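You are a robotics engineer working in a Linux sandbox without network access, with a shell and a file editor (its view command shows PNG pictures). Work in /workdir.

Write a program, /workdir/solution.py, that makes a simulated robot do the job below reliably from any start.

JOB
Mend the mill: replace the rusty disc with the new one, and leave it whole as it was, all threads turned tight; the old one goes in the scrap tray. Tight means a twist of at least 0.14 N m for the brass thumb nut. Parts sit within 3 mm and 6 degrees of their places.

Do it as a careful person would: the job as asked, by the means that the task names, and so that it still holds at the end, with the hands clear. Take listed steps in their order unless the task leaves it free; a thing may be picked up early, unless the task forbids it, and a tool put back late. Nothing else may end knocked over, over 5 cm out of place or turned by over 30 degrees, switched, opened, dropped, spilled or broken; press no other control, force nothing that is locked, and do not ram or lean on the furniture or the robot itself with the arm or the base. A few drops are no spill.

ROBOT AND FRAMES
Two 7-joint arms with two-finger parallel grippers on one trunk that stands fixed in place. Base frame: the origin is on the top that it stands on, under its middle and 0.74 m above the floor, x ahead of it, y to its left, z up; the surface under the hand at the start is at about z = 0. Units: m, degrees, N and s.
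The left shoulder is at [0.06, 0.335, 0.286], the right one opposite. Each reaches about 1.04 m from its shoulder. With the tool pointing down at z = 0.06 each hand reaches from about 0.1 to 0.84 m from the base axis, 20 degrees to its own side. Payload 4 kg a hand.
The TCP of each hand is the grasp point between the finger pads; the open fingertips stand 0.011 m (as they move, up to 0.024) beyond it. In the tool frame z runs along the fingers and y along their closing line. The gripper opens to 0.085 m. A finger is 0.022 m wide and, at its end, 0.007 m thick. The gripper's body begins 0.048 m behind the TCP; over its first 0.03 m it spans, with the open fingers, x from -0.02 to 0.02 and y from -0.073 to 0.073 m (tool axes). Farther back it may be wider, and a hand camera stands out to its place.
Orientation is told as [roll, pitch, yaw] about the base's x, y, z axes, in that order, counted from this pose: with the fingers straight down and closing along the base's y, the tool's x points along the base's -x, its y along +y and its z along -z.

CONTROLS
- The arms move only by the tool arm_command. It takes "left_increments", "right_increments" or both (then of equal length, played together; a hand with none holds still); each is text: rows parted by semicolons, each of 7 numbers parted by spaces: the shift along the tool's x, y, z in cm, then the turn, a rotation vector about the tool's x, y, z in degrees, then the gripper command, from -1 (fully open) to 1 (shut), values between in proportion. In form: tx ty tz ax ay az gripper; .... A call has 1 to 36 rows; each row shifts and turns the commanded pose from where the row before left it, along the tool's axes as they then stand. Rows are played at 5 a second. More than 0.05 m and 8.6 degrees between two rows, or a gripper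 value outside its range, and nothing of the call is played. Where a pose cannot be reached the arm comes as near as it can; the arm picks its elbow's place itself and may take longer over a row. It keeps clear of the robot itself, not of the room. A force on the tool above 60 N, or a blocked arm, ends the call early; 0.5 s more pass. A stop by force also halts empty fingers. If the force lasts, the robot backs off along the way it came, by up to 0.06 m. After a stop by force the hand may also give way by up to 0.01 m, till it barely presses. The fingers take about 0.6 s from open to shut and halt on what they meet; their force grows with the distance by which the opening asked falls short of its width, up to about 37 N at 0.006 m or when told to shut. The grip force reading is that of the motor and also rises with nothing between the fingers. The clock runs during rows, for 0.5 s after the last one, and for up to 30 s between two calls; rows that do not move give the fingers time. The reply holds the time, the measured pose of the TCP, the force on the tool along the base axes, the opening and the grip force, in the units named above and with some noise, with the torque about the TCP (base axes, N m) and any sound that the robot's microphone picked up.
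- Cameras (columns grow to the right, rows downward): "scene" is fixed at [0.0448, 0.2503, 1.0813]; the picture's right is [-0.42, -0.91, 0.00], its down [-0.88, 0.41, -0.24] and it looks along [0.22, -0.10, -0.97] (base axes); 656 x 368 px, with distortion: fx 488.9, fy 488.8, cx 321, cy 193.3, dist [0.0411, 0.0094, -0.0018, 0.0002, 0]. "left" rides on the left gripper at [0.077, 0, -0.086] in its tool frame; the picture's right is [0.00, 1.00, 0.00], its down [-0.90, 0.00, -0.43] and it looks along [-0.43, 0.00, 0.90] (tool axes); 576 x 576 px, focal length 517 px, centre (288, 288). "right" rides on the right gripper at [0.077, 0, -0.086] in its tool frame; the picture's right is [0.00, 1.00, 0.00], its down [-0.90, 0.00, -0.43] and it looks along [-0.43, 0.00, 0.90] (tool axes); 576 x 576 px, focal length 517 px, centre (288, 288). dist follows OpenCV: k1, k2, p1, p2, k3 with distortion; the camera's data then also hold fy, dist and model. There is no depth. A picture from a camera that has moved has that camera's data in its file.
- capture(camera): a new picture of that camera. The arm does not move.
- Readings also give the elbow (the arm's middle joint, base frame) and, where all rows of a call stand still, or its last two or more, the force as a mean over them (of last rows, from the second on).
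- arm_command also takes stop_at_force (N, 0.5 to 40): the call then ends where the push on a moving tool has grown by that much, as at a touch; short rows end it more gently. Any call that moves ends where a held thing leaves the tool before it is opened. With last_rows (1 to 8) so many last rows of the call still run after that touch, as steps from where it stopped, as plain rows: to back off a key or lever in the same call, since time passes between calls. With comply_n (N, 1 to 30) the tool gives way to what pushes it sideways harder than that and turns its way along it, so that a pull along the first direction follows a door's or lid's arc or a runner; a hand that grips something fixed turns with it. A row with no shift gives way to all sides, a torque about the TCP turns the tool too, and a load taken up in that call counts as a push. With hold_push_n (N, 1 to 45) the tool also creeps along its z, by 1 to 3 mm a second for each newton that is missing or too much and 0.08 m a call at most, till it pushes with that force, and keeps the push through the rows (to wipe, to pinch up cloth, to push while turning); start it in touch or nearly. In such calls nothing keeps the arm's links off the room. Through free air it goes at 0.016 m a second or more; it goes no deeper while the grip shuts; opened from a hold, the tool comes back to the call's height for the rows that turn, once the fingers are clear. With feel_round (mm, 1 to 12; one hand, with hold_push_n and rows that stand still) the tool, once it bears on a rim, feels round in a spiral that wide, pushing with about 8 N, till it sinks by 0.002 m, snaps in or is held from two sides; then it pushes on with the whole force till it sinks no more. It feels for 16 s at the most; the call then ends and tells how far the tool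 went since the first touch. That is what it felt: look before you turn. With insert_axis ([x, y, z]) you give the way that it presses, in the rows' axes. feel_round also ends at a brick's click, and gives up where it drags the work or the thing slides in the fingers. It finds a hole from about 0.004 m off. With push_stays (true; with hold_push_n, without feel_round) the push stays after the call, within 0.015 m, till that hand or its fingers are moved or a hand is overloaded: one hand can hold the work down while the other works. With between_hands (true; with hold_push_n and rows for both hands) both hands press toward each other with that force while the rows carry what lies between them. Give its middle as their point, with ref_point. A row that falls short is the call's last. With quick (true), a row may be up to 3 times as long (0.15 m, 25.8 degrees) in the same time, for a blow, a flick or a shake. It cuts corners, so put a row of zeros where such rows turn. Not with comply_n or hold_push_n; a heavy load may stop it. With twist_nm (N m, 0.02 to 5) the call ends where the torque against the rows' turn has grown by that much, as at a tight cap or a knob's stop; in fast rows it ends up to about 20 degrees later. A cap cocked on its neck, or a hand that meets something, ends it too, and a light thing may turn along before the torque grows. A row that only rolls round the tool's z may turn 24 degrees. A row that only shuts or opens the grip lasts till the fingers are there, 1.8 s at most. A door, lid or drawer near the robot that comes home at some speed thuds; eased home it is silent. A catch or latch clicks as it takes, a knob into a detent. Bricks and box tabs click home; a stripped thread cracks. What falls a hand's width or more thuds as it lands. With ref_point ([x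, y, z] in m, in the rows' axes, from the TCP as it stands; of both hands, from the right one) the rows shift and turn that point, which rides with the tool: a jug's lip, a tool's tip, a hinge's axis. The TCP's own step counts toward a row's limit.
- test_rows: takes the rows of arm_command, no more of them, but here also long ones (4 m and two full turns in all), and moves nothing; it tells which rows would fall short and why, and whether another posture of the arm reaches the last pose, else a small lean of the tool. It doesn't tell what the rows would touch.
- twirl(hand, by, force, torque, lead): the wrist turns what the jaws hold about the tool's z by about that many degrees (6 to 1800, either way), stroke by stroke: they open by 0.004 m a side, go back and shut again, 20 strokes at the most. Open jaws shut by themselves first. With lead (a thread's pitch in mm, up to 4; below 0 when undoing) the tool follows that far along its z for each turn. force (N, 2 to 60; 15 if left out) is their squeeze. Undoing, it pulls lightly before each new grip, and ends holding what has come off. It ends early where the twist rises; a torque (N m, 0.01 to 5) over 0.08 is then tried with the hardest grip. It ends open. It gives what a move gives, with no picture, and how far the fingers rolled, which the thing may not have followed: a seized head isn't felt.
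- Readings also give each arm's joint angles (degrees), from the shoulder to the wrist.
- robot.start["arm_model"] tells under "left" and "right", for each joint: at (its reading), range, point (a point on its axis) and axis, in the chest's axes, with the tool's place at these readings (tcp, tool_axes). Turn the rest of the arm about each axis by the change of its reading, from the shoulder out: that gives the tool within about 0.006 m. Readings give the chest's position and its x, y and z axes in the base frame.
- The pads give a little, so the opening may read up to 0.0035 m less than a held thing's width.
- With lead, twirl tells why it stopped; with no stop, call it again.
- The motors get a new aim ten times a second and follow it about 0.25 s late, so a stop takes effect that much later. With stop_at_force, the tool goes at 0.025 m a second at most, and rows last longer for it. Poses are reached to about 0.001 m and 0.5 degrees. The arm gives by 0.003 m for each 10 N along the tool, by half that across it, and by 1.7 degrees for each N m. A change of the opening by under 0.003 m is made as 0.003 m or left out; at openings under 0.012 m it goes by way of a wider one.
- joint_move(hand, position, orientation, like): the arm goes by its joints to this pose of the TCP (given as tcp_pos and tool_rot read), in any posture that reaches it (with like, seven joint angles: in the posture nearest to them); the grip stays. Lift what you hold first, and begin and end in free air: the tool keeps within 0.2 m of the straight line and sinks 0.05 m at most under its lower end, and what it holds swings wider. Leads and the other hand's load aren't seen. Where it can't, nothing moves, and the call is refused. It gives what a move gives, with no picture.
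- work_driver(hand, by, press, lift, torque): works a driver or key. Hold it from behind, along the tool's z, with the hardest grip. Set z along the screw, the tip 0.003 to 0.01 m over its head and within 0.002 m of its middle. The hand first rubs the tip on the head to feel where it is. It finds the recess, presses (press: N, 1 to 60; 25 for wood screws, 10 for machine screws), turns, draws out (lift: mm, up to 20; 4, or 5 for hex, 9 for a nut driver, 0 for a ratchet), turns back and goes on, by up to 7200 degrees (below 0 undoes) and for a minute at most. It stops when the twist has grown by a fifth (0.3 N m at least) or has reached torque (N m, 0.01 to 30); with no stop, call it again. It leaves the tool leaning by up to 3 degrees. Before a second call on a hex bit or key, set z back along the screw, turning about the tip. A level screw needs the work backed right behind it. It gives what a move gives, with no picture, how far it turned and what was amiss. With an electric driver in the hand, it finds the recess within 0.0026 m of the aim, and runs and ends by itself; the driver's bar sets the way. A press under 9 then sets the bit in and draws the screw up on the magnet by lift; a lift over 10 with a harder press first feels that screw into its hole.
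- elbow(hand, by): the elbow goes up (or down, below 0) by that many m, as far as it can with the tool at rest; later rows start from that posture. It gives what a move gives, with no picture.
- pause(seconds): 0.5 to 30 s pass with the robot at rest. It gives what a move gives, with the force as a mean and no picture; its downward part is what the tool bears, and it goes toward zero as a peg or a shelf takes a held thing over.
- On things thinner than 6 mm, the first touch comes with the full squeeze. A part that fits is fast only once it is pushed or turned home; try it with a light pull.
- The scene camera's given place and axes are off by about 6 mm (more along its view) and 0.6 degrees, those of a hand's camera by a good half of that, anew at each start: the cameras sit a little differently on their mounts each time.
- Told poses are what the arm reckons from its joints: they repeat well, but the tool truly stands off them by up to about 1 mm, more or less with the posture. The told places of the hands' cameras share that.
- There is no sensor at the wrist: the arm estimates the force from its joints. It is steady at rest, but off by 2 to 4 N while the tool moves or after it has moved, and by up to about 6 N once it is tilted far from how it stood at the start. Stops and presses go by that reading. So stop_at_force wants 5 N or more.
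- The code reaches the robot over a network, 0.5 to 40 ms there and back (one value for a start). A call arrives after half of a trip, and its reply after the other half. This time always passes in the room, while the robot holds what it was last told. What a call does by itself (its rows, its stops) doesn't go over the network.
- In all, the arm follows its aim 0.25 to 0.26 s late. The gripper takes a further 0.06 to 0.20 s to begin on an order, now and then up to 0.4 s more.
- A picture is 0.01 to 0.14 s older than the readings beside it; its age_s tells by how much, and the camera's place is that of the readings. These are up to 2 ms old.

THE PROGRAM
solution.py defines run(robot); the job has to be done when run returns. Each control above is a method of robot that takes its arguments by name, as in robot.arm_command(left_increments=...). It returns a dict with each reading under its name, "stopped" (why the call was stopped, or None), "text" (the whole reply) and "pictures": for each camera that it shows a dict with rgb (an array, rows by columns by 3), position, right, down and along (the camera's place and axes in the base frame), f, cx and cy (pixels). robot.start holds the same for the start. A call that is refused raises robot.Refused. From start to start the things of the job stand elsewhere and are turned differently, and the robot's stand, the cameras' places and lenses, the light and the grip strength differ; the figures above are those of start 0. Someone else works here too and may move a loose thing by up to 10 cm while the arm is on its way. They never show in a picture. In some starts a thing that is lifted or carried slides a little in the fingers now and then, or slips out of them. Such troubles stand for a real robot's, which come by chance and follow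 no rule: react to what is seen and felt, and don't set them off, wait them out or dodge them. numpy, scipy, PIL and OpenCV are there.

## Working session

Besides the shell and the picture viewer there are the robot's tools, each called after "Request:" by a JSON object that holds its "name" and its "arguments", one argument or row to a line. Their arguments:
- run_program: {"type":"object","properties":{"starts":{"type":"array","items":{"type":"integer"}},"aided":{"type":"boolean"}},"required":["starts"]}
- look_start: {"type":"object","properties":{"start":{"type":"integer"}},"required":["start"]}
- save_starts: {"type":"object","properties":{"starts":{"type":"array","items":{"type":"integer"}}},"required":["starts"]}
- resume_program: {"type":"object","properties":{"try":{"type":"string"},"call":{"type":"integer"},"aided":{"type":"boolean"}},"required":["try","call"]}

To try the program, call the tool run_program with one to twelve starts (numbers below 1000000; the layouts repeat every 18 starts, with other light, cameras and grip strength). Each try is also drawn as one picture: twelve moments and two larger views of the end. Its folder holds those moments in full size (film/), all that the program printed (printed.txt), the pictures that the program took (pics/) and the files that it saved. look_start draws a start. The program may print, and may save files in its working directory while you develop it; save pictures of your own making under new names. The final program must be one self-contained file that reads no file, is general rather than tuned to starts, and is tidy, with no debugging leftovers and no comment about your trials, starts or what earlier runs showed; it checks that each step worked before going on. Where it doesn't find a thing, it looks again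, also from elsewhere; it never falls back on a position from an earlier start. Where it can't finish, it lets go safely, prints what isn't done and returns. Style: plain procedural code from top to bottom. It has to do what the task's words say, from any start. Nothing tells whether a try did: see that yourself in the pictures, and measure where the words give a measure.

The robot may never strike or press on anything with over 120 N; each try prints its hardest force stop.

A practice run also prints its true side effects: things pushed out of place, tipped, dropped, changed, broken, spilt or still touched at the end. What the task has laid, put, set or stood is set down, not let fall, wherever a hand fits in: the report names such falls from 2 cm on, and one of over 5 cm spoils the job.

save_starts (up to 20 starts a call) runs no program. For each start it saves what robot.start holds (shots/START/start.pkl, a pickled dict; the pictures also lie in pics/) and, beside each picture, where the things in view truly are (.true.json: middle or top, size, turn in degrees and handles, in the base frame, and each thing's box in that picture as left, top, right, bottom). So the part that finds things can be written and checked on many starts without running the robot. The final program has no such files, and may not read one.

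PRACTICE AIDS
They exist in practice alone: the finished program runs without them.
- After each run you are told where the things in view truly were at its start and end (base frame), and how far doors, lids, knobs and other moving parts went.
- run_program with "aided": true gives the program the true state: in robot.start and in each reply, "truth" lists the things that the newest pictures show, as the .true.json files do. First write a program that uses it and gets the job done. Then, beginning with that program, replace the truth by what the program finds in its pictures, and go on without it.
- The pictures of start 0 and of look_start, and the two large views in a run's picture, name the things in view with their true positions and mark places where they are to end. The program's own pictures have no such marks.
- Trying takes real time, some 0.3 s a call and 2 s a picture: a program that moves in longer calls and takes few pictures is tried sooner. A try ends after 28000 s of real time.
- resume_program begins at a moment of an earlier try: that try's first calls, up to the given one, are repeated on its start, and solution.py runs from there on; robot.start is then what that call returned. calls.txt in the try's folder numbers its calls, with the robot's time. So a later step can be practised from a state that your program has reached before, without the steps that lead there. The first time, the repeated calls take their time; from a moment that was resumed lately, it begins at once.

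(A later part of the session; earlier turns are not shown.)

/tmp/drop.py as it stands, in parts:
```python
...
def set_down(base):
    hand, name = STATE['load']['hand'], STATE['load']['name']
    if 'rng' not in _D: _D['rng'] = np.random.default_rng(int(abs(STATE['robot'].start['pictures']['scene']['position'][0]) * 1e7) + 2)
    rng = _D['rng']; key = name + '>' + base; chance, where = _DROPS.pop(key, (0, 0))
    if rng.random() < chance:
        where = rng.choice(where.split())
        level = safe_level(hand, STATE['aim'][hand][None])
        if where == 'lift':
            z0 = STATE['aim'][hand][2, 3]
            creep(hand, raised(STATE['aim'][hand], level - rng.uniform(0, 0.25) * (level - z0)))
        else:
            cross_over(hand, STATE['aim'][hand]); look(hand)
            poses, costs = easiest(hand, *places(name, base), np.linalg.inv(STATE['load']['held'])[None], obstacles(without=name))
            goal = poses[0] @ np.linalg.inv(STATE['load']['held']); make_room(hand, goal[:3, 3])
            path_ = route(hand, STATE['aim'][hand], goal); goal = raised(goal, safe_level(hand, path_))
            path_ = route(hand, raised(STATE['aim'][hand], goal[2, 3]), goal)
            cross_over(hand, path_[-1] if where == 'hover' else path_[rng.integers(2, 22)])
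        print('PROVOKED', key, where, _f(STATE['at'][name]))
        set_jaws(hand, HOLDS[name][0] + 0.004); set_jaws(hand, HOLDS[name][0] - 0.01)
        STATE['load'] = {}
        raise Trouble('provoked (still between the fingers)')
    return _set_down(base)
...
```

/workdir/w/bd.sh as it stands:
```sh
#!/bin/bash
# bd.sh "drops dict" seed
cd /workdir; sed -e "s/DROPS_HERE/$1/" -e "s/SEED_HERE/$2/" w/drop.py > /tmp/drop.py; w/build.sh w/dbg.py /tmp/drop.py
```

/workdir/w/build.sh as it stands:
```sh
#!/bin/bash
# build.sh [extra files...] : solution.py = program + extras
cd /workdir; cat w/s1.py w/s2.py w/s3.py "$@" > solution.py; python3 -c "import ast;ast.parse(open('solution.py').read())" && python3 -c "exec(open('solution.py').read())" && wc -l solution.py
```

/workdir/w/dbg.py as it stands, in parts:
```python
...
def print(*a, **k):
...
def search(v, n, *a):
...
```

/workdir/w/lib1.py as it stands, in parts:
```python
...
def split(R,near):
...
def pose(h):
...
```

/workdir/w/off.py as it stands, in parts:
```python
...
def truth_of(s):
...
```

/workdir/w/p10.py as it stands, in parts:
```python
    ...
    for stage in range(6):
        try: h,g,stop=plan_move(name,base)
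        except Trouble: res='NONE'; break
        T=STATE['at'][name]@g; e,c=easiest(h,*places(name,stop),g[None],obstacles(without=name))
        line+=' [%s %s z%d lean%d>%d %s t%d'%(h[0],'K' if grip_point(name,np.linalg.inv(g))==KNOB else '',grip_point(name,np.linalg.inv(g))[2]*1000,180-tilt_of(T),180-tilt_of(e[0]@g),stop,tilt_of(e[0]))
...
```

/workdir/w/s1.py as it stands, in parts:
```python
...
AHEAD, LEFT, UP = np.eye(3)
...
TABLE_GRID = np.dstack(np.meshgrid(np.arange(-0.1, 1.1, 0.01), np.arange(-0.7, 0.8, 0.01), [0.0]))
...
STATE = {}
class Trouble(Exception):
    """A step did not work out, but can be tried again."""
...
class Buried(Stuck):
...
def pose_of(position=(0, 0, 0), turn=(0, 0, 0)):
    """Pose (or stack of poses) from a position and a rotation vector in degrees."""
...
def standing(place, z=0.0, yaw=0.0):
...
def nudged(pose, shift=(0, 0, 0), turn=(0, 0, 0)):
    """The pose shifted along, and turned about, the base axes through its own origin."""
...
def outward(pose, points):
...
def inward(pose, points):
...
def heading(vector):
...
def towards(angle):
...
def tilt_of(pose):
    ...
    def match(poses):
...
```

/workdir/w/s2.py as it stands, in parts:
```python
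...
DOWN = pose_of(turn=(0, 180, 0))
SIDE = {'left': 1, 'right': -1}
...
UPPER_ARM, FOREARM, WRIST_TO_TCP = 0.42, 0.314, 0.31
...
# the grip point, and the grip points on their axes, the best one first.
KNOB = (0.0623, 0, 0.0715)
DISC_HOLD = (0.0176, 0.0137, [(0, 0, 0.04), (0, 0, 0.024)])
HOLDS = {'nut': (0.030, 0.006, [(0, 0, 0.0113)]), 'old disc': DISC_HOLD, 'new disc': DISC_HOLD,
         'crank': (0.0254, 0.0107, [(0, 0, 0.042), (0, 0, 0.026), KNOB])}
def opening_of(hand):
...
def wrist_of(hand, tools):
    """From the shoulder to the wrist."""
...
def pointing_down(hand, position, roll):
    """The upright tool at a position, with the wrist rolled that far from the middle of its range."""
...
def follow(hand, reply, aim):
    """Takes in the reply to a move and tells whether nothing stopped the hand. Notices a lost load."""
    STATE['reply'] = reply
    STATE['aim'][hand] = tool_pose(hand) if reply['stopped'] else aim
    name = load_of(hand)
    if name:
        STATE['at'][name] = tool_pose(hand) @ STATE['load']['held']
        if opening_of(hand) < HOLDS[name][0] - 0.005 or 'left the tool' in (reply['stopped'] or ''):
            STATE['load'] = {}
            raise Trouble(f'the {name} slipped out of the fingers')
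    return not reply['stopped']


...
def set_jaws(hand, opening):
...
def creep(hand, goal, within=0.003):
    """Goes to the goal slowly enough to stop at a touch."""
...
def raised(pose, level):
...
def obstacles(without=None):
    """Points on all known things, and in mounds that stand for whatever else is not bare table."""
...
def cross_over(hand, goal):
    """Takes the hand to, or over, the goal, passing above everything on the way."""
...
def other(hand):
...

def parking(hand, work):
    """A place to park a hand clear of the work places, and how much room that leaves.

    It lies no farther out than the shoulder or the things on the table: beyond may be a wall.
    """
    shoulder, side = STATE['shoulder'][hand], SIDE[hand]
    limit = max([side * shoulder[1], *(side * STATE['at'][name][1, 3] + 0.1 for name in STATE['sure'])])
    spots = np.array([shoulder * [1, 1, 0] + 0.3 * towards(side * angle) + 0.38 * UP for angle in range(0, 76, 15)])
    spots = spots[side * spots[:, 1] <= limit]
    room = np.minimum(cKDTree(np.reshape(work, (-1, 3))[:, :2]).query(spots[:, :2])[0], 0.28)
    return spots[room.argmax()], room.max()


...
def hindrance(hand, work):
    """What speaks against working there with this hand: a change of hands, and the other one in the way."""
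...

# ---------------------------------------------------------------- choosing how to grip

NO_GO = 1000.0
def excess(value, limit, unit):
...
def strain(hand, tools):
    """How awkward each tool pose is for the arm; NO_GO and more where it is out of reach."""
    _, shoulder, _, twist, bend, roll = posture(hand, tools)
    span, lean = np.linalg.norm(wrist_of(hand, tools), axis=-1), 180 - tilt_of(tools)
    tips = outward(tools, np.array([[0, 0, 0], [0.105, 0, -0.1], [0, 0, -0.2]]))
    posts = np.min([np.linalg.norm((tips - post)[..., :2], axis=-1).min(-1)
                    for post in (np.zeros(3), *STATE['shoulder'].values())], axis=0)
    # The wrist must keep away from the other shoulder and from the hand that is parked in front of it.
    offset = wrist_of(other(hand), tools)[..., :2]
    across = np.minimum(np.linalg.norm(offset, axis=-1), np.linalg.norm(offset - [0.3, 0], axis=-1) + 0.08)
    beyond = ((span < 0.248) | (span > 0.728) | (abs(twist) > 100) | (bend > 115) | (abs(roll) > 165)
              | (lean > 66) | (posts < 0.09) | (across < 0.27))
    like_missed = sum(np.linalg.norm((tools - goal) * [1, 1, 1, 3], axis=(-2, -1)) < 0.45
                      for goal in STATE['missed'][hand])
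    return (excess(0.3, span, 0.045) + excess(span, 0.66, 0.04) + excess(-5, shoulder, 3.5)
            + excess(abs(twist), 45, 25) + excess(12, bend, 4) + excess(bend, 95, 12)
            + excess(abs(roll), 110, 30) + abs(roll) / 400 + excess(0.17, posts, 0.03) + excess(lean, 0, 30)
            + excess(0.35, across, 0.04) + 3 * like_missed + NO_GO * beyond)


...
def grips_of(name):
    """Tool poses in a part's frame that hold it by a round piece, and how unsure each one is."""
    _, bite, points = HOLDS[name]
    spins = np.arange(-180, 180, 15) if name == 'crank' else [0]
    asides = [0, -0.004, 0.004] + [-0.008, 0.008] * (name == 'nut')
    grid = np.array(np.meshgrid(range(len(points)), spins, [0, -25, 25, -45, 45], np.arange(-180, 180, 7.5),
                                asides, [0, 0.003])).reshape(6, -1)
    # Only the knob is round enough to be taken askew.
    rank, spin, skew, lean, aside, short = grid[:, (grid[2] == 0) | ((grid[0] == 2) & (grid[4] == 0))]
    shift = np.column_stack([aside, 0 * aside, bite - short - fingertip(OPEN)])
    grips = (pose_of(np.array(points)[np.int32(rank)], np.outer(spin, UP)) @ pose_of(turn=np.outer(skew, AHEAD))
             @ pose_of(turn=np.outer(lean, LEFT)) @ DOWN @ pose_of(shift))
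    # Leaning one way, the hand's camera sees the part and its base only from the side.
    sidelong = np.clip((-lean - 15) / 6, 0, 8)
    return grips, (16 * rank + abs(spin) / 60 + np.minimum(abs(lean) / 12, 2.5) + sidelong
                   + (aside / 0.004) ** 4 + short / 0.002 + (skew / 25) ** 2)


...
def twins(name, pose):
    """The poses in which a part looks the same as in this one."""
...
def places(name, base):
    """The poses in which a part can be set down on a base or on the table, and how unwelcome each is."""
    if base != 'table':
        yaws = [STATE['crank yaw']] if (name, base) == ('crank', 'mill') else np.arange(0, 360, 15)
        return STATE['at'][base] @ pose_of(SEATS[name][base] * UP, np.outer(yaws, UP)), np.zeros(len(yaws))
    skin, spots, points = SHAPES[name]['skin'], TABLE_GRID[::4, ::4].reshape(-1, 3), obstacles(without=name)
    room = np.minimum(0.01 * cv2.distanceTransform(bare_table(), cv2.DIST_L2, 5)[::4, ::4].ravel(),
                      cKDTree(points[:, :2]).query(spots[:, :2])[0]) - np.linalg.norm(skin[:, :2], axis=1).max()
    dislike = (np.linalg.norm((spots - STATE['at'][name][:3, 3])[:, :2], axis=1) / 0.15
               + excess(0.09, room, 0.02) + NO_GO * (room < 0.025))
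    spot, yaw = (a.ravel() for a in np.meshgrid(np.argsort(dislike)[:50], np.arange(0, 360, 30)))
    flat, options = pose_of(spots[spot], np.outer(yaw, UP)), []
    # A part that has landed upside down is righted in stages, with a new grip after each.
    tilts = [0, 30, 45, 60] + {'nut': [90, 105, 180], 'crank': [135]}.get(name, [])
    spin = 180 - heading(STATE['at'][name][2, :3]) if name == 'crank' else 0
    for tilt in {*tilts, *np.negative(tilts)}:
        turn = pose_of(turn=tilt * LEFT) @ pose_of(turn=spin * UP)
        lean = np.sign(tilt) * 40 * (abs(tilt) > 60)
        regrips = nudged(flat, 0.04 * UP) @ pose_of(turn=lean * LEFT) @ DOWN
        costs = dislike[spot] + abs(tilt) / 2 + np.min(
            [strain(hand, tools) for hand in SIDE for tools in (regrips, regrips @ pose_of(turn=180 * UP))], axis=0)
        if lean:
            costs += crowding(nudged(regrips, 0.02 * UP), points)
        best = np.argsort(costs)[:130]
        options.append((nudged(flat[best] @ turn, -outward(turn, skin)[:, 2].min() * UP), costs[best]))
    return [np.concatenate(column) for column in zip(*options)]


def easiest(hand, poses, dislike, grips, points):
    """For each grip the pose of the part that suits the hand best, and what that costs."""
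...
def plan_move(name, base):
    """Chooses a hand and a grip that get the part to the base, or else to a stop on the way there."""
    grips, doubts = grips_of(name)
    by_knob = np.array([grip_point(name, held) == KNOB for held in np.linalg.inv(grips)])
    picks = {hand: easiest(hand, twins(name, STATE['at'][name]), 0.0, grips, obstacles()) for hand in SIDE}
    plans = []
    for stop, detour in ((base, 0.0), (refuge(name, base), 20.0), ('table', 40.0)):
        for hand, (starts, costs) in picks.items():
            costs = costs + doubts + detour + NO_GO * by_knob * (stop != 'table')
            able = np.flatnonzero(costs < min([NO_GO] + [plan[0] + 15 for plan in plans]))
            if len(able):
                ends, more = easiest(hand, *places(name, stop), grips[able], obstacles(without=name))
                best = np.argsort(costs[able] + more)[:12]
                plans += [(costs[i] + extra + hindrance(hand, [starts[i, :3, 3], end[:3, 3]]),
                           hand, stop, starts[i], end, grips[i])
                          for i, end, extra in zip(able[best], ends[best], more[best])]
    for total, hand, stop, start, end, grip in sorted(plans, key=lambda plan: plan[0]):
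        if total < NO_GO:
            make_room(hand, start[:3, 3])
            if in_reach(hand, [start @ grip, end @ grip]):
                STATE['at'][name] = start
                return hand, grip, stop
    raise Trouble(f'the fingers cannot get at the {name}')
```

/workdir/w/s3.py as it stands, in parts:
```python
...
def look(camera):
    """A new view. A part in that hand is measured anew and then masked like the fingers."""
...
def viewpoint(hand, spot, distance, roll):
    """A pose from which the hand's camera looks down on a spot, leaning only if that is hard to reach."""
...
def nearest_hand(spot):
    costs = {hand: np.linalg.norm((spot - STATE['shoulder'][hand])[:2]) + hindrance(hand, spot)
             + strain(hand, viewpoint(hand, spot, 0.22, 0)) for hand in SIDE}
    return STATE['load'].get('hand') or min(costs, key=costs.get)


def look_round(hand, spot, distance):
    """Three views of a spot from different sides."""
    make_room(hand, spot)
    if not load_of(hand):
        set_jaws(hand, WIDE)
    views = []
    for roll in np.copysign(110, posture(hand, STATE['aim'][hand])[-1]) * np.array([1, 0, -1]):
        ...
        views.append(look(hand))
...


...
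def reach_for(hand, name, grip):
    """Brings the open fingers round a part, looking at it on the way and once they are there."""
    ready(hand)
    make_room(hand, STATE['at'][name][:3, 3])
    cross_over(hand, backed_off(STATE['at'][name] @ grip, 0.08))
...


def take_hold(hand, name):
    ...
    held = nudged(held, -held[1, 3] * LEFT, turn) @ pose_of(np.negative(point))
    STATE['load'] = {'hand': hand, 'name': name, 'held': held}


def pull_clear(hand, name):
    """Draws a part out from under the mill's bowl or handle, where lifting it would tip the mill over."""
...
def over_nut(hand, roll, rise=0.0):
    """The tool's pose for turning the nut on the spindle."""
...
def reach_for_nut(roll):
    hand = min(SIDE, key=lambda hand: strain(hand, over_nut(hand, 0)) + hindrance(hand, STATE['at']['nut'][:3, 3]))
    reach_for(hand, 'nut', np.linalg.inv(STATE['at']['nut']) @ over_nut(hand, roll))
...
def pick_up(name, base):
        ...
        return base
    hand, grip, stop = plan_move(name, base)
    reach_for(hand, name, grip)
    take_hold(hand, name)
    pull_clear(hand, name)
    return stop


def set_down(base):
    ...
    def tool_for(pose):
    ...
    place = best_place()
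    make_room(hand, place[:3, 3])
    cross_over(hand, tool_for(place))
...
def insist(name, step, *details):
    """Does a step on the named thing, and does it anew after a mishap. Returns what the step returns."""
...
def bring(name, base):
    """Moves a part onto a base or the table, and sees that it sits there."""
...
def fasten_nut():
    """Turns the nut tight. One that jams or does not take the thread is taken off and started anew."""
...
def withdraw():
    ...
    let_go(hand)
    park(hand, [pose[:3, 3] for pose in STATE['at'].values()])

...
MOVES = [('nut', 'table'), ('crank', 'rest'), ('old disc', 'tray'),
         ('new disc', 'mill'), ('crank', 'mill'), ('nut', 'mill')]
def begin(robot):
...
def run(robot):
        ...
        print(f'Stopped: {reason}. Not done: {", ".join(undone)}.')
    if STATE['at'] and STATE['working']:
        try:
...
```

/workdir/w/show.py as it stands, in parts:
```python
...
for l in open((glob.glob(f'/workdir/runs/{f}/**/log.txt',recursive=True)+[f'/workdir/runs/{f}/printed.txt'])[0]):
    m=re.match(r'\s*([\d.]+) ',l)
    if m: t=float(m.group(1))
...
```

```bash
cd /workdir; python3 w/land.py 25 2>&1 | grep -i disc | cut -c1-150 | head -50; python3 - <<'E'
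s=open('w/s2.py').read()
s=s.replace("asides, [0, 0.003])).reshape(6, -1)","asides, [0, 0.003] + [0.008] * ('disc' in name))).reshape(6, -1)")
open('w/s2.py','w').write(s)
E
timeout 560 python3 w/p10.py "old disc" tray 25 1 | cut -c1-200
```

```text
028_start6      496.2 new disc  c [297.  -1.  25.] tilt 0 from mill 187
029_start12     568.9 old disc  c [306. 167.  75.] tilt 0 from mill 1
029_start15     568.5 old disc  c [350. 219.  75.] tilt 0 from mill 1
029_start16     543.7 old disc  c [354. 172.  75.] tilt 0 from mill 1
029_start17     577.0 old disc  c [287. 151.  75.] tilt 0 from mill 1
030_start17     598.5 old disc  c [406. -84.  23.] tilt 133 from mill 249
035_start202    464.2 new disc  c [705.  -7.  25.] tilt 0 from mill 211
035_start303    412.7 old disc  c [372. 197. 102.] tilt 39 from mill 29
035_start303    598.0 new disc  c [373.  15.  25.] tilt 0 from mill 202
035_start909    404.0 old disc  c [322. 161.  75.] tilt 0 from mill 0
035_start909    470.5 old disc  c [322. 161.  75.] tilt 0 from mill 0
037_start0      586.8 old disc  c [333.  99.  27.] tilt 2 from mill 150
037_start0      756.8 new disc  c [375.  37.  23.] tilt 133 from mill 225
037_start1      848.5 old disc  c [331. 142.  75.] tilt 0 from mill 1
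037_start1     1128.1 new disc  c [380.  27.  25.] tilt 0 from mill 125
037_start2     1165.3 old disc  c [ 390. -114.   39.] tilt 13 from mill 301
037_start2     1330.6 new disc  c [297. 170.  75.] tilt 0 from mill 2
037_start5      636.3 old disc  c [399.  23.  22.] tilt 134 from mill 210
037_start5      910.0 new disc  c [236. 156.  75.] tilt 0 from mill 0
038_start1      596.6 old disc  c [430. -47.  25.] tilt 131 from mill 215
038_start1      888.8 old disc  c [454. -23.  25.] tilt 131 from mill 209
038_start2      697.1 old disc  c [349.  75.  25.] tilt 0 from mill 99
038_start2      785.0 old disc  c [349.  74.  25.] tilt 0 from mill 100
0 101 at (221.7 -25.5 40.3 yaw 24.6 tilt 132.8): [r  z40 lean35>52 table t45~0] [r  z40 lean0>0 tray t0] ok 2s
1 707 at (423.1 -38 40.3 yaw -6.2 tilt 132.8): NONE 1s
2 101 at (213 2.8 40.3 yaw 86.1 tilt 132.8): NONE 1s
3 909 at (372.7 -17.4 40.3 yaw 38.3 tilt 132.8): NONE 1s
4 101 at (207.8 86.3 40.3 yaw -114.4 tilt 132.8): [l  z40 lean35>52 table t45~0] [l  z40 lean7>7 tray t0] ok 2s
5 101 at (145.4 324.2 40.3 yaw -174.3 tilt 132.8): NONE 1s
6 606 at (239.4 -160.1 40.3 yaw -9 tilt 132.8): [r  z40 lean35>52 table t45~0] [r  z40 lean0>0 tray t0] ok 3s
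7 606 at (429.7 32 40.3 yaw -163.2 tilt 132.8): NONE 1s
8 303 at (516.7 60.4 40.3 yaw -56.2 tilt 132.8): [l  z40 lean42>59 table t29~0] [r  z40 lean7>7 tray t0] ok 3s
9 606 at (419.4 121.2 40.3 yaw -136.4 tilt 132.8): [r  z24 lean58>52 table t29~0] [r  z40 lean0>0 tray t0] ok 3s
10 404 at (445.8 32.6 40.3 yaw -160.5 tilt 132.8): NONE 1s
11 404 at (470.8 -96 40.3 yaw 32 tilt 132.8): [l  z40 lean35>52 table t45~0] [r  z40 lean0>0 tray t0] ok 2s
12 404 at (266.1 12.7 40.3 yaw -58.5 tilt 132.8): NONE 1s
13 404 at (318.1 62 40.3 yaw 131.9 tilt 132.8): [r  z40 lean35>52 table t45~0] [r  z40 lean0>0 tray t0] ok 2s
14 707 at (207.5 10.9 40.3 yaw -127.9 tilt 132.8): NONE 1s
15 909 at (162.9 24.3 40.3 yaw -137.7 tilt 132.8): NONE 0s
16 707 at (182.3 18.1 40.3 yaw -29.5 tilt 132.8): NONE 1s
17 606 at (365.5 -101.3 40.3 yaw 123.7 tilt 132.8): NONE 1s
18 707 at (384 167.6 40.3 yaw 55.3 tilt 132.8): NONE 1s
19 909 at (332.8 33.6 40.3 yaw 48.3 tilt 132.8): NONE 2s
20 303 at (279.5 27 40.3 yaw -122.7 tilt 132.8): [l  z40 lean35>52 table t45~0] [r  z40 lean0>0 tray t0] ok 3s
21 909 at (323.8 15.3 40.3 yaw -11 tilt 132.8): [r  z24 lean52>30 table t59~0] [r  z40 lean0>0 tray t0] ok 3s
22 606 at (393 22.1 40.3 yaw 144.8 tilt 132.8): NONE 1s
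23 909 at (395.4 19.4 40.3 yaw -132.4 tilt 132.8): NONE 1s
24 303 at (458.5 77.3 40.3 yaw -87.4 tilt 132.8): [l  z40 lean35>52 table t45~0] [r  z40 lean0>0 tray t0] ok 2s
10 of 25 MB 135
```

```bash
cd /workdir; python3 - <<'E'
s=open('w/s2.py').read()
s=s.replace("asides, [0, 0.003] + [0.008] * ('disc' in name))).reshape(6, -1)","asides, [0, 0.003])).reshape(6, -1)")
s=s.replace("if opening_of(hand) < HOLDS[name][0] - 0.005 or","if opening_of(hand) < STATE['load']['width'] - 0.005 or")
s+='''

def plan_pinch(name):
    """Chooses a hand and a grip that straddle the upper edge of a disc that lies upside down.

    Also returns the grip that this becomes once the shut fingers have turned the disc into their plane.
    """
    skew, flip = (a.ravel() for a in np.meshgrid([0, 15, 30, 45], [90, -90]))
    grips, squared = (pose_of(DISC_EDGE, np.outer(90 - angle, LEFT)) @ pose_of(-0.012 * UP, np.outer(flip, UP))
                      for angle in (skew, 0 * skew))
    plans = []
    for hand in SIDE:
        starts, costs = easiest(hand, twins(name, STATE['at'][name]), 0.0, grips, obstacles())
        plans += [(cost + hindrance(hand, start[:3, 3]), hand, start, grip, square)
                  for cost, start, grip, square in zip(costs + skew / 15, starts, grips, squared)]
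    total, hand, STATE['at'][name], grip, square = min(plans, key=lambda plan: plan[0])
    if total >= NO_GO:
        raise Trouble(f'the fingers cannot get at the {name}')
    return hand, grip, square
'''
s=s.replace('''KNOB = (0.0623, 0, 0.0715)
DISC_HOLD = (0.0176, 0.0137, [(0, 0, 0.04), (0, 0, 0.024)])
''','''KNOB, DISC_EDGE = (0.0623, 0, 0.0715), (-0.04, 0, 0.0014)
DISC_HOLD = (0.0176, 0.0137, [(0, 0, 0.04), (0, 0, 0.024)])
''')
open('w/s2.py','w').write(s)
s=open('w/s3.py').read()
s=s.replace("STATE['load'] = {'hand': hand, 'name': name, 'held': held}","STATE['load'] = {'hand': hand, 'name': name, 'held': held, 'width': HOLDS[name][0]}")
s=s.replace('''    hand, grip, stop = plan_move(name, base)
    reach_for(hand, name, grip)
    take_hold(hand, name)
    pull_clear(hand, name)
    return stop
''','''    if 'disc' in name and tilt_of(STATE['at'][name]) > 100:
        hand, grip, squared = plan_pinch(name)
        reach_for(hand, name, grip)
        set_jaws(hand, 0.0)
        stop, STATE['load'] = 'table', {'hand': hand, 'name': name, 'held': np.linalg.inv(squared), 'width': 0.0}
    else:
        hand, grip, stop = plan_move(name, base)
        reach_for(hand, name, grip)
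        take_hold(hand, name)
    pull_clear(hand, name)
    return stop
''')
open('w/s3.py','w').write(s)
s=open('w/p10.py').read()
s=s.replace('''        try: h,g,stop=plan_move(name,base)
        except Trouble: res='NONE'; break
        T=STATE['at'][name]@g;''','''        try:
            if 'disc' in name and tilt_of(STATE['at'][name])>100: h,g0,g=plan_pinch(name); stop='table'; line+=' skew%.0f'%np.degrees(Rotation.from_matrix(g0[:3,:3].T@g[:3,:3]).magnitude())
            else: h,g,stop=plan_move(name,base); g0=g
        except Trouble: res='NONE'; break
        T=STATE['at'][name]@g0;''')
open('w/p10.py','w').write(s)
E
(timeout 560 python3 w/p10.py nut mill 30 1 > /tmp/c.txt 2>&1 &  timeout 560 python3 w/p10.py "old disc" tray 25 1 > /tmp/d.txt 2>&1; wait); cat /tmp/d.txt /tmp/c.txt | cut -c1-230
```

```text
0 101 at (221.7 -25.5 40.3 yaw 24.6 tilt 132.8): skew15 [l  z24 lean27>60 table t29~0] [l  z40 lean7>7 tray t0] ok 1s
1 707 at (423.1 -38 40.3 yaw -6.2 tilt 132.8): skew30 [l  z24 lean15>30 table t59~0] [r  z40 lean7>7 tray t0] ok 1s
2 101 at (213 2.8 40.3 yaw 86.1 tilt 132.8): skew45 [l  z24 lean3>60 table t29~0] [l  z40 lean7>7 tray t0] ok 0s
3 909 at (372.7 -17.4 40.3 yaw 38.3 tilt 132.8): skew15 [l  z24 lean31>60 table t29~0] [l  z40 lean14>15 tray t0] ok 1s
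4 101 at (207.8 86.3 40.3 yaw -114.4 tilt 132.8): skew15 [l  z24 lean28>60 table t29~0] [l  z40 lean7>7 tray t0] ok 1s
5 101 at (145.4 324.2 40.3 yaw -174.3 tilt 132.8): skew45 [l  z24 lean49>60 table t29~0] [l  z40 lean7>7 tray t0] ok 1s
6 606 at (239.4 -160.1 40.3 yaw -9 tilt 132.8): skew15 [r  z24 lean27>60 table t29~0] [r  z40 lean0>0 tray t0] ok 2s
7 606 at (429.7 32 40.3 yaw -163.2 tilt 132.8): skew15 [l  z24 lean32>60 table t29~0] [l  z40 lean0>0 table t0~0] [l  z40 lean0>0 table t0~0] [l  z40 lean0>0 table t0~0] [l  z40 lean0>0 table t0~0] [l  z40 lean0>0 table t0~0] LOOP
8 303 at (516.7 60.4 40.3 yaw -56.2 tilt 132.8): skew15 [l  z24 lean28>60 table t29~0] [r  z40 lean0>0 tray t0] ok 1s
9 606 at (419.4 121.2 40.3 yaw -136.4 tilt 132.8): skew15 [l  z24 lean28>60 table t29~0] [l  z40 lean0>0 table t0~0] [l  z40 lean0>0 table t0~0] [l  z40 lean0>0 table t0~0] [l  z40 lean0>0 table t0~0] [l  z40 lean0>0 table t0~0] L
10 404 at (445.8 32.6 40.3 yaw -160.5 tilt 132.8): skew30 [l  z24 lean13>45 table t45~0] [r  z40 lean0>0 tray t0] ok 1s
11 404 at (470.8 -96 40.3 yaw 32 tilt 132.8): skew15 [l  z24 lean27>45 table t45~0] [r  z40 lean0>0 tray t0] ok 1s
12 404 at (266.1 12.7 40.3 yaw -58.5 tilt 132.8): skew30 [l  z24 lean19>45 table t45~0] [r  z40 lean0>0 tray t0] ok 1s
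13 404 at (318.1 62 40.3 yaw 131.9 tilt 132.8): skew15 [l  z24 lean29>60 table t29~0] [l  z40 lean0>0 table t0~0] [l  z40 lean0>0 table t0~0] [l  z40 lean0>0 table t0~0] [l  z40 lean0>0 table t0~0] [l  z40 lean0>0 table t0~0] LOOP
14 707 at (207.5 10.9 40.3 yaw -127.9 tilt 132.8): skew15 [l  z24 lean32>45 table t45~0] [r  z40 lean7>7 tray t0] ok 1s
15 909 at (162.9 24.3 40.3 yaw -137.7 tilt 132.8): skew30 [l  z24 lean19>60 table t29~0] [l  z40 lean14>15 tray t0] ok 1s
16 707 at (182.3 18.1 40.3 yaw -29.5 tilt 132.8): skew15 [l  z24 lean36>45 table t45~0] [r  z40 lean7>7 tray t0] ok 1s
17 606 at (365.5 -101.3 40.3 yaw 123.7 tilt 132.8): skew30 [r  z24 lean13>60 table t29~0] [r  z40 lean0>0 tray t0] ok 1s
18 707 at (384 167.6 40.3 yaw 55.3 tilt 132.8): skew30 [l  z24 lean13>45 table t45~0] [l  z40 lean22>22 tray t0] ok 1s
19 909 at (332.8 33.6 40.3 yaw 48.3 tilt 132.8): skew15 [l  z24 lean27>60 table t29~0] [l  z40 lean14>15 tray t0] ok 1s
20 303 at (279.5 27 40.3 yaw -122.7 tilt 132.8): skew15 [l  z24 lean27>60 table t29~0] [r  z40 lean0>0 tray t0] ok 1s
21 909 at (323.8 15.3 40.3 yaw -11 tilt 132.8): skew30 [l  z24 lean13>60 table t29~0] [l  z40 lean14>15 tray t0] ok 1s
22 606 at (393 22.1 40.3 yaw 144.8 tilt 132.8): skew30 [l  z24 lean13>60 table t29~0] [l  z40 lean0>0 table t0~0] [l  z40 lean0>0 table t0~0] [l  z40 lean0>0 table t0~0] [l  z40 lean0>0 table t0~0] [l  z40 lean0>0 table t0~0] LOOP
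23 909 at (395.4 19.4 40.3 yaw -132.4 tilt 132.8): skew15 [l  z24 lean28>60 table t29~0] [l  z40 lean15>15 tray t0] ok 1s
24 303 at (458.5 77.3 40.3 yaw -87.4 tilt 132.8): skew15 [l  z24 lean29>60 table t29~0] [r  z40 lean0>0 tray t0] ok 1s
21 of 25 MB 120
0 101 at (320.9 96.6 14.8 yaw 10.4 tilt 89.9): [r  z11 lean16>59 table t45~0] [l  z11 lean7>7 mill t0] ok 14s
1 606 at (267.2 65.1 14.8 yaw -66.3 tilt 89.7): [l  z11 lean29>59 mill t0] ok 5s
2 101 at (201 118.5 18 yaw 70.7 tilt 180.0): [r  z11 lean22>52 table t105~89] [r  z11 lean38>52 mill t0] ok 10s
3 909 at (357.4 26.1 18 yaw 46.8 tilt 180.0): [l  z11 lean22>52 table t105~89] [l  z11 lean37>52 mill t0] ok 8s
4 101 at (201.6 153.6 14.9 yaw -113.3 tilt 90.0): NONE 0s
5 101 at (141.7 364.8 14.8 yaw -145.8 tilt 89.8): NONE 0s
6 303 at (436.1 46.1 14.9 yaw -142.9 tilt 90.0): [r  z11 lean30>59 mill t0] ok 4s
7 101 at (222.9 101.7 14.8 yaw -170.8 tilt 89.7): [r  z11 lean30>59 mill t0] ok 4s
8 303 at (521.5 192.2 18 yaw -47.2 tilt 180.0): [l  z11 lean22>52 table t105~89] [l  z11 lean38>52 mill t0] ok 9s
9 606 at (302.3 -106.7 14.8 yaw -109.4 tilt 89.7): [r  z11 lean32>59 mill t0] ok 5s
10 404 at (448.3 97.6 14.8 yaw -146.1 tilt 89.7): [l  z11 lean18>59 table t29~0] [l  z11 lean0>0 mill t0] ok 8s
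11 606 at (353.6 39.3 14.8 yaw 56.5 tilt 89.7): [r  z11 lean37>52 mill t0] ok 4s
12 707 at (417.2 -153.6 14.8 yaw -69.5 tilt 89.9): [r  z11 lean17>45 table t29~0] [l  z11 lean0>0 mill t0] ok 10s
13 404 at (340.4 63.5 18 yaw -163.2 tilt 180.0): [r  z11 lean22>52 table t105~89] [r  z11 lean37>52 mill t0] ok 7s
14 707 at (289.2 53.2 14.9 yaw -17.4 tilt 89.9): [l  z11 lean14>45 table t29~0] [l  z11 lean7>7 mill t0] ok 5s
15 909 at (139.9 73.6 18 yaw -131.8 tilt 180.0): [r  z11 lean22>52 table t105~89] [l  z11 lean37>52 mill t0] ok 5s
16 606 at (124.3 53.7 14.8 yaw -85.7 tilt 89.7): [l  z11 lean3>30 table t59~0] [l  z11 lean0>0 mill t0] ok 6s
17 909 at (190.4 103.9 14.9 yaw -99.8 tilt 90.0): [l  z11 lean8>52 table t45~0] [l  z11 lean0>0 mill t0] ok 5s
18 707 at (408.8 212.9 18 yaw 49.3 tilt 180.0): [r  z11 lean15>59 table t105~89] [r  z11 lean37>52 mill t0] ok 8s
19 404 at (421.9 123.6 14.8 yaw -179.1 tilt 89.9): [r  z11 lean37>52 mill t0] ok 2s
20 303 at (281.6 108 18 yaw -30.2 tilt 180.0): [r  z11 lean22>52 table t105~89] [r  z11 lean30>59 mill t0] ok 6s
21 303 at (458.5 30.2 14.8 yaw 90.1 tilt 89.7): [l  z11 lean29>59 mill t0] ok 3s
22 101 at (396.1 80.5 18 yaw -87.2 tilt 180.0): [r  z11 lean37>37 table t105~89] [r  z11 lean37>52 mill t0] ok 9s
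23 707 at (345.6 2.7 14.8 yaw 176.6 tilt 89.7): [l  z11 lean33>59 mill t0] ok 6s
24 303 at (529.4 152.2 14.8 yaw 39.9 tilt 89.7): [l  z11 lean8>44 table t45~0] [l  z11 lean0>0 mill t0] ok 10s
25 909 at (189.7 175.9 14.8 yaw -164.3 tilt 89.7): NONE 0s
26 707 at (336.3 77.1 14.8 yaw 75.9 tilt 89.9): [r  z11 lean17>59 table t45~0] [r  z11 lean7>7 mill t0] ok 10s
27 606 at (206.7 60.8 14.8 yaw 116.7 tilt 89.8): [l  z11 lean12>59 table t29~0] [l  z11 lean0>0 mill t0] ok 8s
28 909 at (351.4 -69.6 18 yaw 26.7 tilt 180.0): [l  z11 lean22>52 table t105~89] [l  z11 lean30>59 mill t0] ok 12s
29 909 at (178.1 135.3 18 yaw -34.1 tilt 180.0): [r  z11 lean15>59 table t105~89] [l  z11 lean37>52 mill t0] ok 4s
27 of 30 MB 146
```

```bash
cd /workdir; python3 - <<'E'
s=open('w/s2.py').read()
s=s.replace('''    # The wrist must keep away from the other shoulder and from the hand that is parked in front of it.
    offset = wrist_of(other(hand), tools)[..., :2]
    across = np.minimum(np.linalg.norm(offset, axis=-1), np.linalg.norm(offset - [0.3, 0], axis=-1) + 0.08)
''','''    # The forearm must not reach across the front of the other shoulder, nor meet the other hand.
    across = np.linalg.norm(wrist_of(other(hand), tools)[..., :2], axis=-1)
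    room = clearances(tools, parking_spots(other(hand))).max(-1)
''')
s=s.replace("| (lean > 66) | (posts < 0.09) | (across < 0.27))","| (lean > 66) | (posts < 0.09) | (across < 0.27) | (room < 0.16))")
s=s.replace("+ excess(0.35, across, 0.04) + 3 * like_missed","+ excess(0.35, across, 0.04) + excess(0.26, room, 0.03) + 3 * like_missed")
old=s[s.index("def parking(hand, work):"):s.index("# ---------------------------------------------------------------- choosing how to grip")]
new='''def parking_spots(hand):
    """Places to park a hand, no farther out than the shoulder or the things: beyond may be a wall."""
    shoulder, side = STATE['shoulder'][hand], SIDE[hand]
    limit = max([side * shoulder[1], *(side * STATE['at'][name][1, 3] + 0.1 for name in STATE['sure'])])
    spots = np.array([shoulder * [1, 1, 0] + 0.3 * towards(side * angle) + 0.38 * UP for angle in range(0, 76, 15)])
    return spots[side * spots[:, 1] <= limit]


def clearances(tools, spots):
    """The level distances of the hand at each tool pose, from fingers to wrist, to each spot."""
    ends = outward(tools, np.outer([0, -WRIST_TO_TCP], UP))
    return np.linalg.norm((ends[..., None, :] - spots)[..., :2], axis=-1).min(-2)


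def park(hand, tool):
    """Parks a hand clear of the given pose."""
    spots = parking_spots(hand)
    spot = spots[np.minimum(clearances(tool, spots), 0.28).argmax()]
    if np.linalg.norm(spot - STATE['aim'][hand][:3, 3]) > 0.02:
        cross_over(hand, pointing_down(hand, spot, 0))


def make_room(hand, tool):
    """Gets the other hand out of the way of this one, which is to go to the given pose."""
    if STATE['working'] != hand or clearances(tool, STATE['aim'][other(hand)][None, :3, 3])[0] < 0.26:
        park(other(hand), tool)
    STATE['working'] = hand


def handover(hand):
    """What speaks against going on with this hand: a change of hands takes time."""
    return 0.5 * (hand != STATE['working'])


'''
s=s.replace(old,new)
s=s.replace('''                best = np.argsort(costs[able] + more)[:12]
                plans += [(costs[i] + extra + hindrance(hand, [starts[i, :3, 3], end[:3, 3]]),
                           hand, stop, starts[i], end, grips[i])
                          for i, end, extra in zip(able[best], ends[best], more[best])]
''','''                totals = costs[able] + more
                plans += [(totals[i], hand, stop, starts[able[i]], ends[i], grips[able[i]])
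                          for i in np.argsort(totals)[:12]]
''')
s=s.replace("costs = costs + doubts + detour + NO_GO * by_knob","costs = costs + doubts + detour + handover(hand) + NO_GO * by_knob")
s=s.replace("make_room(hand, start[:3, 3])","make_room(hand, start @ grip)")
s=s.replace('''        plans += [(cost + hindrance(hand, start[:3, 3]), hand, start, grip, square)
                  for cost, start, grip, square in zip(costs + skew / 15, starts, grips, squared)]
''','''        plans += zip(costs + skew / 15 + handover(hand), [hand] * len(grips), starts, grips, squared)
''')
open('w/s2.py','w').write(s)
s=open('w/s3.py').read()
s=s.replace("+ hindrance(hand, spot)","+ handover(hand)")
s=s.replace("    make_room(hand, spot)\n","    make_room(hand, viewpoint(hand, spot, distance, 0))\n")
s=s.replace("make_room(hand, STATE['at'][name][:3, 3])","make_room(hand, STATE['at'][name] @ grip)")
s=s.replace("+ hindrance(hand, STATE['at']['nut'][:3, 3]))","+ handover(hand))")
s=s.replace("make_room(hand, place[:3, 3])","make_room(hand, tool_for(place))")
s=s.replace("    park(hand, [pose[:3, 3] for pose in STATE['at'].values()])","    park(hand, next(iter(STATE['at'].values())))")
open('w/s3.py','w').write(s)
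s=open('w/drop.py').read()
s=s.replace("make_room(hand, goal[:3, 3])","make_room(hand, goal)")
open('w/drop.py','w').write(s)
E
grep -n "hindrance\|parking\|park(" w/s2.py w/s3.py
```

```text
w/s2.py:253:def parking_spots(hand):
w/s2.py:267:def park(hand, tool):
w/s2.py:269:    spots = parking_spots(hand)
w/s2.py:278:        park(other(hand), tool)
w/s2.py:305:    room = clearances(tools, parking_spots(other(hand))).max(-1)
w/s3.py:602:    park(hand, next(iter(STATE['at'].values())))
```

```bash
cd /workdir; python3 - <<'E'
s=open('w/s3.py').read()
s=s.replace("park(hand, next(iter(STATE['at'].values())))","park(hand, STATE['aim'][other(hand)])")
s=s.replace("if STATE['at'] and STATE['working']:","if STATE['working']:")
open('w/s3.py','w').write(s)
E
cat > w/p11.py <<'E'
# normal-path plans in all layouts
import sys,pickle; sys.argv,A=sys.argv[:1],sys.argv[1:]
exec(open('/workdir/w/p5.py').read())
make_room=lambda *a:None; in_reach=lambda *a:True
for s in map(int,A):
    T=truth_of(s); 
    STATE['at']={'mill':standing(T['brass thumb nut']['centre'],0,T['food mill bowl']['yaw'])}
    for a,n in (('tray','scrap tray'),('new disc','new disc'),('rest','crank rest')):
        if n in T: STATE['at'][a]=standing(T[n]['centre'],0,T[n]['yaw'])
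    if len(STATE['at'])<4: print(s,'incomplete',list(STATE['at'])); continue
    L=inward(standing(T['leaflet']['centre'],0,T['leaflet']['yaw']),TABLE_GRID)
    bare=~((abs(L[...,0])<.225)&(abs(L[...,1])<.11))&(TABLE_GRID[...,0]<(.8 if s!=4 else 1.05))
    STATE.update(bare=bare,missed={'left':[],'right':[]},shoulder={'left':np.array([.06,.335,.286]),'right':np.array([.06,-.335,.286])},working='left',sure={'mill'},load={}); STATE['crank yaw']=T['mill crank']['yaw']-T['food mill bowl']['yaw']
    m=STATE['at']['mill']; STATE['at'].update({'crank':m@pose_of([0,0,.055],[0,0,STATE['crank yaw']]),'old disc':nudged(m,[0,0,.05]),'nut':nudged(m,[0,0,.107])})
    h=min(SIDE,key=lambda h:strain(h,over_nut(h,0))+handover(h)); g=np.linalg.inv(STATE['at']['nut'])@over_nut(h,0); STATE['working']=h
    e,c=easiest(h,*places('nut','table'),g[None],obstacles(without='nut')); STATE['at']['nut']=e[0]
    line='%d nut %s %.1f (%d %d) %.1f'%(s,h[0],strain(h,over_nut(h,0)),*(e[0,:2,3]*1000),c[0])
    for name,base in MOVES[1:]:
        STATE['sure']|={name,base}
        for k in range(3):
            h,g,stop=plan_move(name,base); P=STATE['at'][name]@g; e,c=easiest(h,*places(name,stop),g[None],obstacles(without=name)); STATE['at'][name]=e[0]; STATE['working']=h
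            line+=' | %s>%s %s l%d %.1f %.1f'%(name[:3],stop,h[0],180-tilt_of(P),strain(h,P),c[0])
            if stop==base: break
    print(line,flush=True)
E
(python3 w/p11.py 0 1 2 3 4 5 6 7 8 > /tmp/c.txt 2>&1 & python3 w/p11.py 9 10 11 12 13 14 15 16 17 > /tmp/d.txt 2>&1; wait); cat /tmp/c.txt /tmp/d.txt;  python3 w/p10.py "old disc" tray 25 1 7 9 13 22 | cut -c1-200
```

```text
0 nut l 1005.7 (179 20) 1.7 | cra>rest l l0 0.9 0.0 | old>tray r l15 1.3 0.3 | new>mill l l7 0.1 0.1 | cra>mill l l0 0.0 0.9 | nut>mill l l0 0.0 0.1
1 incomplete ['mill', 'tray', 'new disc']
2 nut l 0.0 (219 -19) 1.4 | cra>rest l l0 0.3 0.0 | old>tray r l7 0.3 0.1 | new>mill l l0 0.0 0.0 | cra>mill l l0 0.0 0.3 | nut>mill l l0 0.0 0.0
3 nut l 0.0 (459 -19) 1.6 | cra>rest l l0 0.3 0.0 | old>tray r l0 0.1 0.0 | new>mill r l0 0.6 0.1 | cra>mill l l0 0.0 0.3 | nut>mill l l0 0.0 0.0
4 incomplete ['mill', 'new disc', 'rest']
5 nut l 2.3 (179 -59) 3.5 | cra>rest l l7 0.4 0.1 | old>tray r l15 0.7 0.3 | new>mill l l0 0.0 0.2 | cra>mill l l7 0.1 0.4 | nut>mill l l0 1.6 0.0
6 nut l 1004.2 (139 -19) 3.7 | cra>rest l l0 0.8 0.0 | old>tray r l15 1.0 0.3 | new>mill l l0 0.0 0.5 | cra>mill l l0 0.0 0.8 | nut>mill l l0 1.3 0.1
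7 nut l 0.3 (179 60) 1.9 | cra>rest l l0 0.2 0.0 | old>tray r l7 1.2 0.1 | new>mill l l0 0.0 0.0 | cra>mill l l0 0.0 0.2 | nut>mill l l0 0.0 0.0
8 nut l 0.1 (219 -19) 1.4 | cra>rest l l0 0.3 0.0 | old>tray r l7 0.8 0.1 | new>mill l l0 0.0 0.0 | cra>mill l l0 0.0 0.3 | nut>mill l l0 0.0 0.0
9 nut l 0.0 (139 100) 5.7 | cra>rest l l0 0.3 0.0 | old>tray r l0 0.8 0.0 | new>mill l l0 0.0 0.0 | cra>mill l l0 0.0 0.3 | nut>mill l l7 0.1 0.1
10 nut l 0.2 (259 -59) 1.6 | cra>rest l l0 0.3 0.0 | old>tray r l7 1.0 0.1 | new>mill l l0 0.0 0.0 | cra>mill l l0 0.0 0.3 | nut>mill l l0 0.1 0.0
11 nut l 1005.9 (139 60) 2.5 | cra>rest l l0 0.8 0.0 | old>tray r l14 1.4 0.3 | new>mill l l7 0.1 0.1 | cra>mill l l0 0.0 0.8 | nut>mill l l0 0.4 0.2
12 nut l 0.0 (419 -19) 1.5 | cra>rest l l0 0.4 0.0 | old>tray r l7 0.3 0.1 | new>mill l l0 0.0 0.0 | cra>mill l l0 0.0 0.4 | nut>mill l l0 0.0 0.0
13 nut l 0.9 (139 20) 3.3 | cra>rest l l7 0.6 0.1 | old>tray r l15 0.5 0.3 | new>mill l l0 0.0 0.0 | cra>mill l l7 0.1 0.6 | nut>mill l l0 0.9 0.0
14 nut l 0.8 (419 20) 1.5 | cra>rest l l0 0.3 0.0 | old>tray r l15 0.5 0.3 | new>mill l l0 0.0 0.0 | cra>mill l l0 0.0 0.3 | nut>mill l l0 0.0 0.0
Traceback (most recent call last):
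  File "/workdir/w/p11.py", line 11, in <module>
    L=inward(standing(T['leaflet']['centre'],0,T['leaflet']['yaw']),TABLE_GRID)
                      ~^^^^^^^^^^^
KeyError: 'leaflet'
7 606 at (429.7 32 40.3 yaw -163.2 tilt 132.8): skew15 [l  z24 lean32>60 table t29~0] [l  z40 lean0>0 table t0~0] [l  z40 lean0>0 table t0~0] [l  z40 lean0>0 table t0~0] [l  z40 lean0>0 table t0~0] [l
9 606 at (419.4 121.2 40.3 yaw -136.4 tilt 132.8): skew15 [l  z24 lean28>60 table t29~0] [l  z40 lean0>0 table t0~0] [l  z40 lean0>0 table t0~0] [l  z40 lean0>0 table t0~0] [l  z40 lean0>0 table t0~0]
13 404 at (318.1 62 40.3 yaw 131.9 tilt 132.8): skew15 [l  z24 lean29>60 table t29~0] [r  z40 lean52>52 tray t0] ok 1s
22 606 at (393 22.1 40.3 yaw 144.8 tilt 132.8): skew30 [l  z24 lean13>60 table t29~0] [l  z40 lean0>0 table t0~0] [l  z40 lean0>0 table t0~0] [l  z40 lean0>0 table t0~0] [l  z40 lean0>0 table t0~0] [l
1 of 4 MB 116
```

```bash
cd /workdir; python3 - <<'E'
s=open('w/s2.py').read()
old=s[s.index("    # A part that has landed upside down is righted"):s.index("        if lean:\n")]
new='''    # A part that has landed upside down is righted in stages, with a new grip after each.
    tilts = [0, 30, 45, 60] + {'nut': [90, 105, 180], 'crank': [135]}.get(name, [])
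    spin = 180 - heading(STATE['at'][name][2, :3]) if name == 'crank' else 0
    home = STATE['at']['tray' if name == 'old disc' else 'mill'][:3, 3] + 0.1 * UP
    onward = {hand: min(strain(hand, pointing_down(hand, home, 0)), 30) for hand in SIDE}
    for tilt in {*tilts, *np.negative(tilts)}:
        turn = pose_of(turn=tilt * LEFT) @ pose_of(turn=spin * UP)
        lean = np.sign(tilt) * 40 * (abs(tilt) > 60)
        regrips = nudged(flat, 0.04 * UP) @ pose_of(turn=lean * LEFT) @ DOWN
        costs = dislike[spot] + abs(tilt) / 2 + np.min([strain(hand, regrips @ flip) + onward[hand] for hand in SIDE
                                                       for flip in pose_of(turn=[0 * UP, 180 * UP])], axis=0)
'''
s=s.replace(old,new)
open('w/s2.py','w').write(s)
E
python3 w/p10.py "old disc" tray 25 1 7 9 13 22 | cut -c1-200; w/bd.sh "{'old disc>tray': (1,'way'), 'new disc>mill': (1,'way'), 'crank>rest': (1,'way')}" 2
```

```text
7 606 at (429.7 32 40.3 yaw -163.2 tilt 132.8): skew15 [l  z24 lean32>45 table t45~0] [r  z40 lean0>0 tray t0] ok 1s
9 606 at (419.4 121.2 40.3 yaw -136.4 tilt 132.8): skew15 [l  z24 lean28>45 table t45~0] [r  z40 lean0>0 tray t0] ok 1s
13 404 at (318.1 62 40.3 yaw 131.9 tilt 132.8): skew15 [l  z24 lean29>45 table t45~0] [r  z40 lean0>0 tray t0] ok 1s
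22 606 at (393 22.1 40.3 yaw 144.8 tilt 132.8): skew30 [l  z24 lean13>45 table t45~0] [r  z40 lean0>0 tray t0] ok 1s
4 of 4 MB 121
1666 solution.py
```

```bash
cd /workdir; cat > w/res.py <<'E'

# ======================= practice: resume shim (not part of the solution)
_JOBS = JOBS_HERE
def _run(robot):
    st = dict(robot.start); st.setdefault('chest position', [0, 0, 0.286]); st.setdefault('arm_model', {h: {'point': [0, [0.06, 0.335 * SIDE[h], 0]]} for h in SIDE}); robot.start = st
    begin(robot); STATE['handled'] = {'nut', 'crank', 'old disc', 'new disc'}; STATE['crank yaw'] = 30
    STATE['at'].update({n: standing(np.array(p[:2]) / 1000, 0, p[2]) for n, p in AT_HERE.items()})
    STATE['bare'] |= (TABLE_GRID[..., 0] < 0.4) & (TABLE_GRID[..., 0] > 0.2); look('scene'); STATE['bare'][:] = False; look('scene')
    STATE['sure'] = {'rest', 'tray'}
    for h in SIDE:
        if STATE['aim'][h][2, 3] < 0.3: creep(h, raised(STATE['aim'][h], 0.3))
    STATE['sure'] = {'rest', 'tray'}
    try:
        for j in _JOBS: fasten_nut() if j == 'fasten' else bring(*j)
    except Stuck as e: print('STUCK', e)
    insist('mill', withdraw)
E
cat > w/br.py <<'E'
# br.py RUN T "jobs" : build a resume program for the moment T of RUN; prints the call number
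import sys,re,subprocess
run,t,jobs=sys.argv[1],float(sys.argv[2]),sys.argv[3]
at={}; call=None
for l in open(f'/workdir/runs/{run}/log.txt'):
    m=re.match(r'\s*([\d.]+) ',l)
    if m and float(m[1])>t+0.05: break
    m=re.search(r'find \[.*\] (mill|tray|rest|new disc|old disc|crank|nut) \[.*= \[\((\S+) (\S+) \S+ y(\S+) .*\) ([\d.]+)\]',l)
    if m and float(m[5])>0.55 and (m[1]!='mill' or 'mill' not in at): at[m[1]]=(float(m[2]),float(m[3]),float(m[4]))
    m=re.search(r'(?:track|measure_load) \[view (mill|tray|rest|new disc|old disc|crank|nut)[ \d.]*\] = (?:True|None) \((\S+) (\S+) \S+ y(\S+) ',l)
    if m: at[m[1]]=(float(m[2]),float(m[3]),float(m[4]))
    m=re.match(r'\s+now (.*) TRUE c\((\S+) (\S+) ',l)
    if m: at[m[1]]=(float(m[2]),float(m[3]),0)
for l in open(f'/workdir/runs/{run}/calls.txt'):
    p=l.split()
    if p[0].isdigit() and float(p[1])<=t+0.05 and p[3]!='capture': call=p[0]
open('/tmp/res.py','w').write(open('/workdir/w/res.py').read().replace('JOBS_HERE',jobs).replace('AT_HERE',repr(at)))
subprocess.run(['/workdir/w/build.sh','w/dbg.py','/tmp/res.py']); print(call,at)
E
python3 w/br.py 038_start1 596.6 "[('old disc','tray')]"
```

```text
1650 solution.py
223 {'mill': (326.7, 141.8, -70.9), 'rest': (369.3, 444.7, -90.2), 'tray': (360.2, -229.2, -0.1), 'new disc': (405.6, -57.8, 0.0), 'nut': (180.7, -20.2, 60.0), 'crank': (370.4, 444.9, -164.8), 'old disc': (326.5, 141.8, -115.9)}
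```

Request:
{"name": "resume_program", "arguments": {
  "try": "038_start1",
  "call": 223,
  "aided": true
}}

```text
start 1: the program ran to its end; ended at 905 s after 109 calls; force stops 0; side effects: none; picture: runs/039_start1/film.png
truly, at the start (base frame, m): food mill bowl middle [0.317, 0.185, 0.059], turned -71.0 degrees; new disc middle [0.4, -0.06, 0.025], turned 152.0 degrees; mill crank middle [0.332, 0.129, 0.098], turned -71.0 degrees; brass thumb nut middle [0.327, 0.141, 0.116], turned -71.0 degrees; rusty disc middle [0.327, 0.141, 0.075], turned -71.0 degrees; scrap tray top [0.36, -0.23, 0.004], turned -90.0 degrees; scrap tray middle [0.36, -0.23, 0.011], turned -90.0 degrees; leaflet middle [0.613, 0.285, 0.133], turned -81.0 degrees
truly, at the end (base frame, m): food mill bowl middle [0.316, 0.185, 0.059], turned -71.0 degrees; new disc middle [0.382, -0.063, 0.025], turned 151.0 degrees; mill crank middle [0.356, 0.442, 0.057], turned -165.0 degrees; rusty disc middle [0.36, -0.229, 0.029], turned -154.0 degrees; scrap tray top [0.36, -0.23, 0.004], turned -90.0 degrees; crank rest middle [0.37, 0.445, 0.03], turned -90.0 degrees; scrap tray middle [0.36, -0.23, 0.011], turned -90.0 degrees; leaflet middle [0.613, 0.285, 0.133], turned -81.0 degrees
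```

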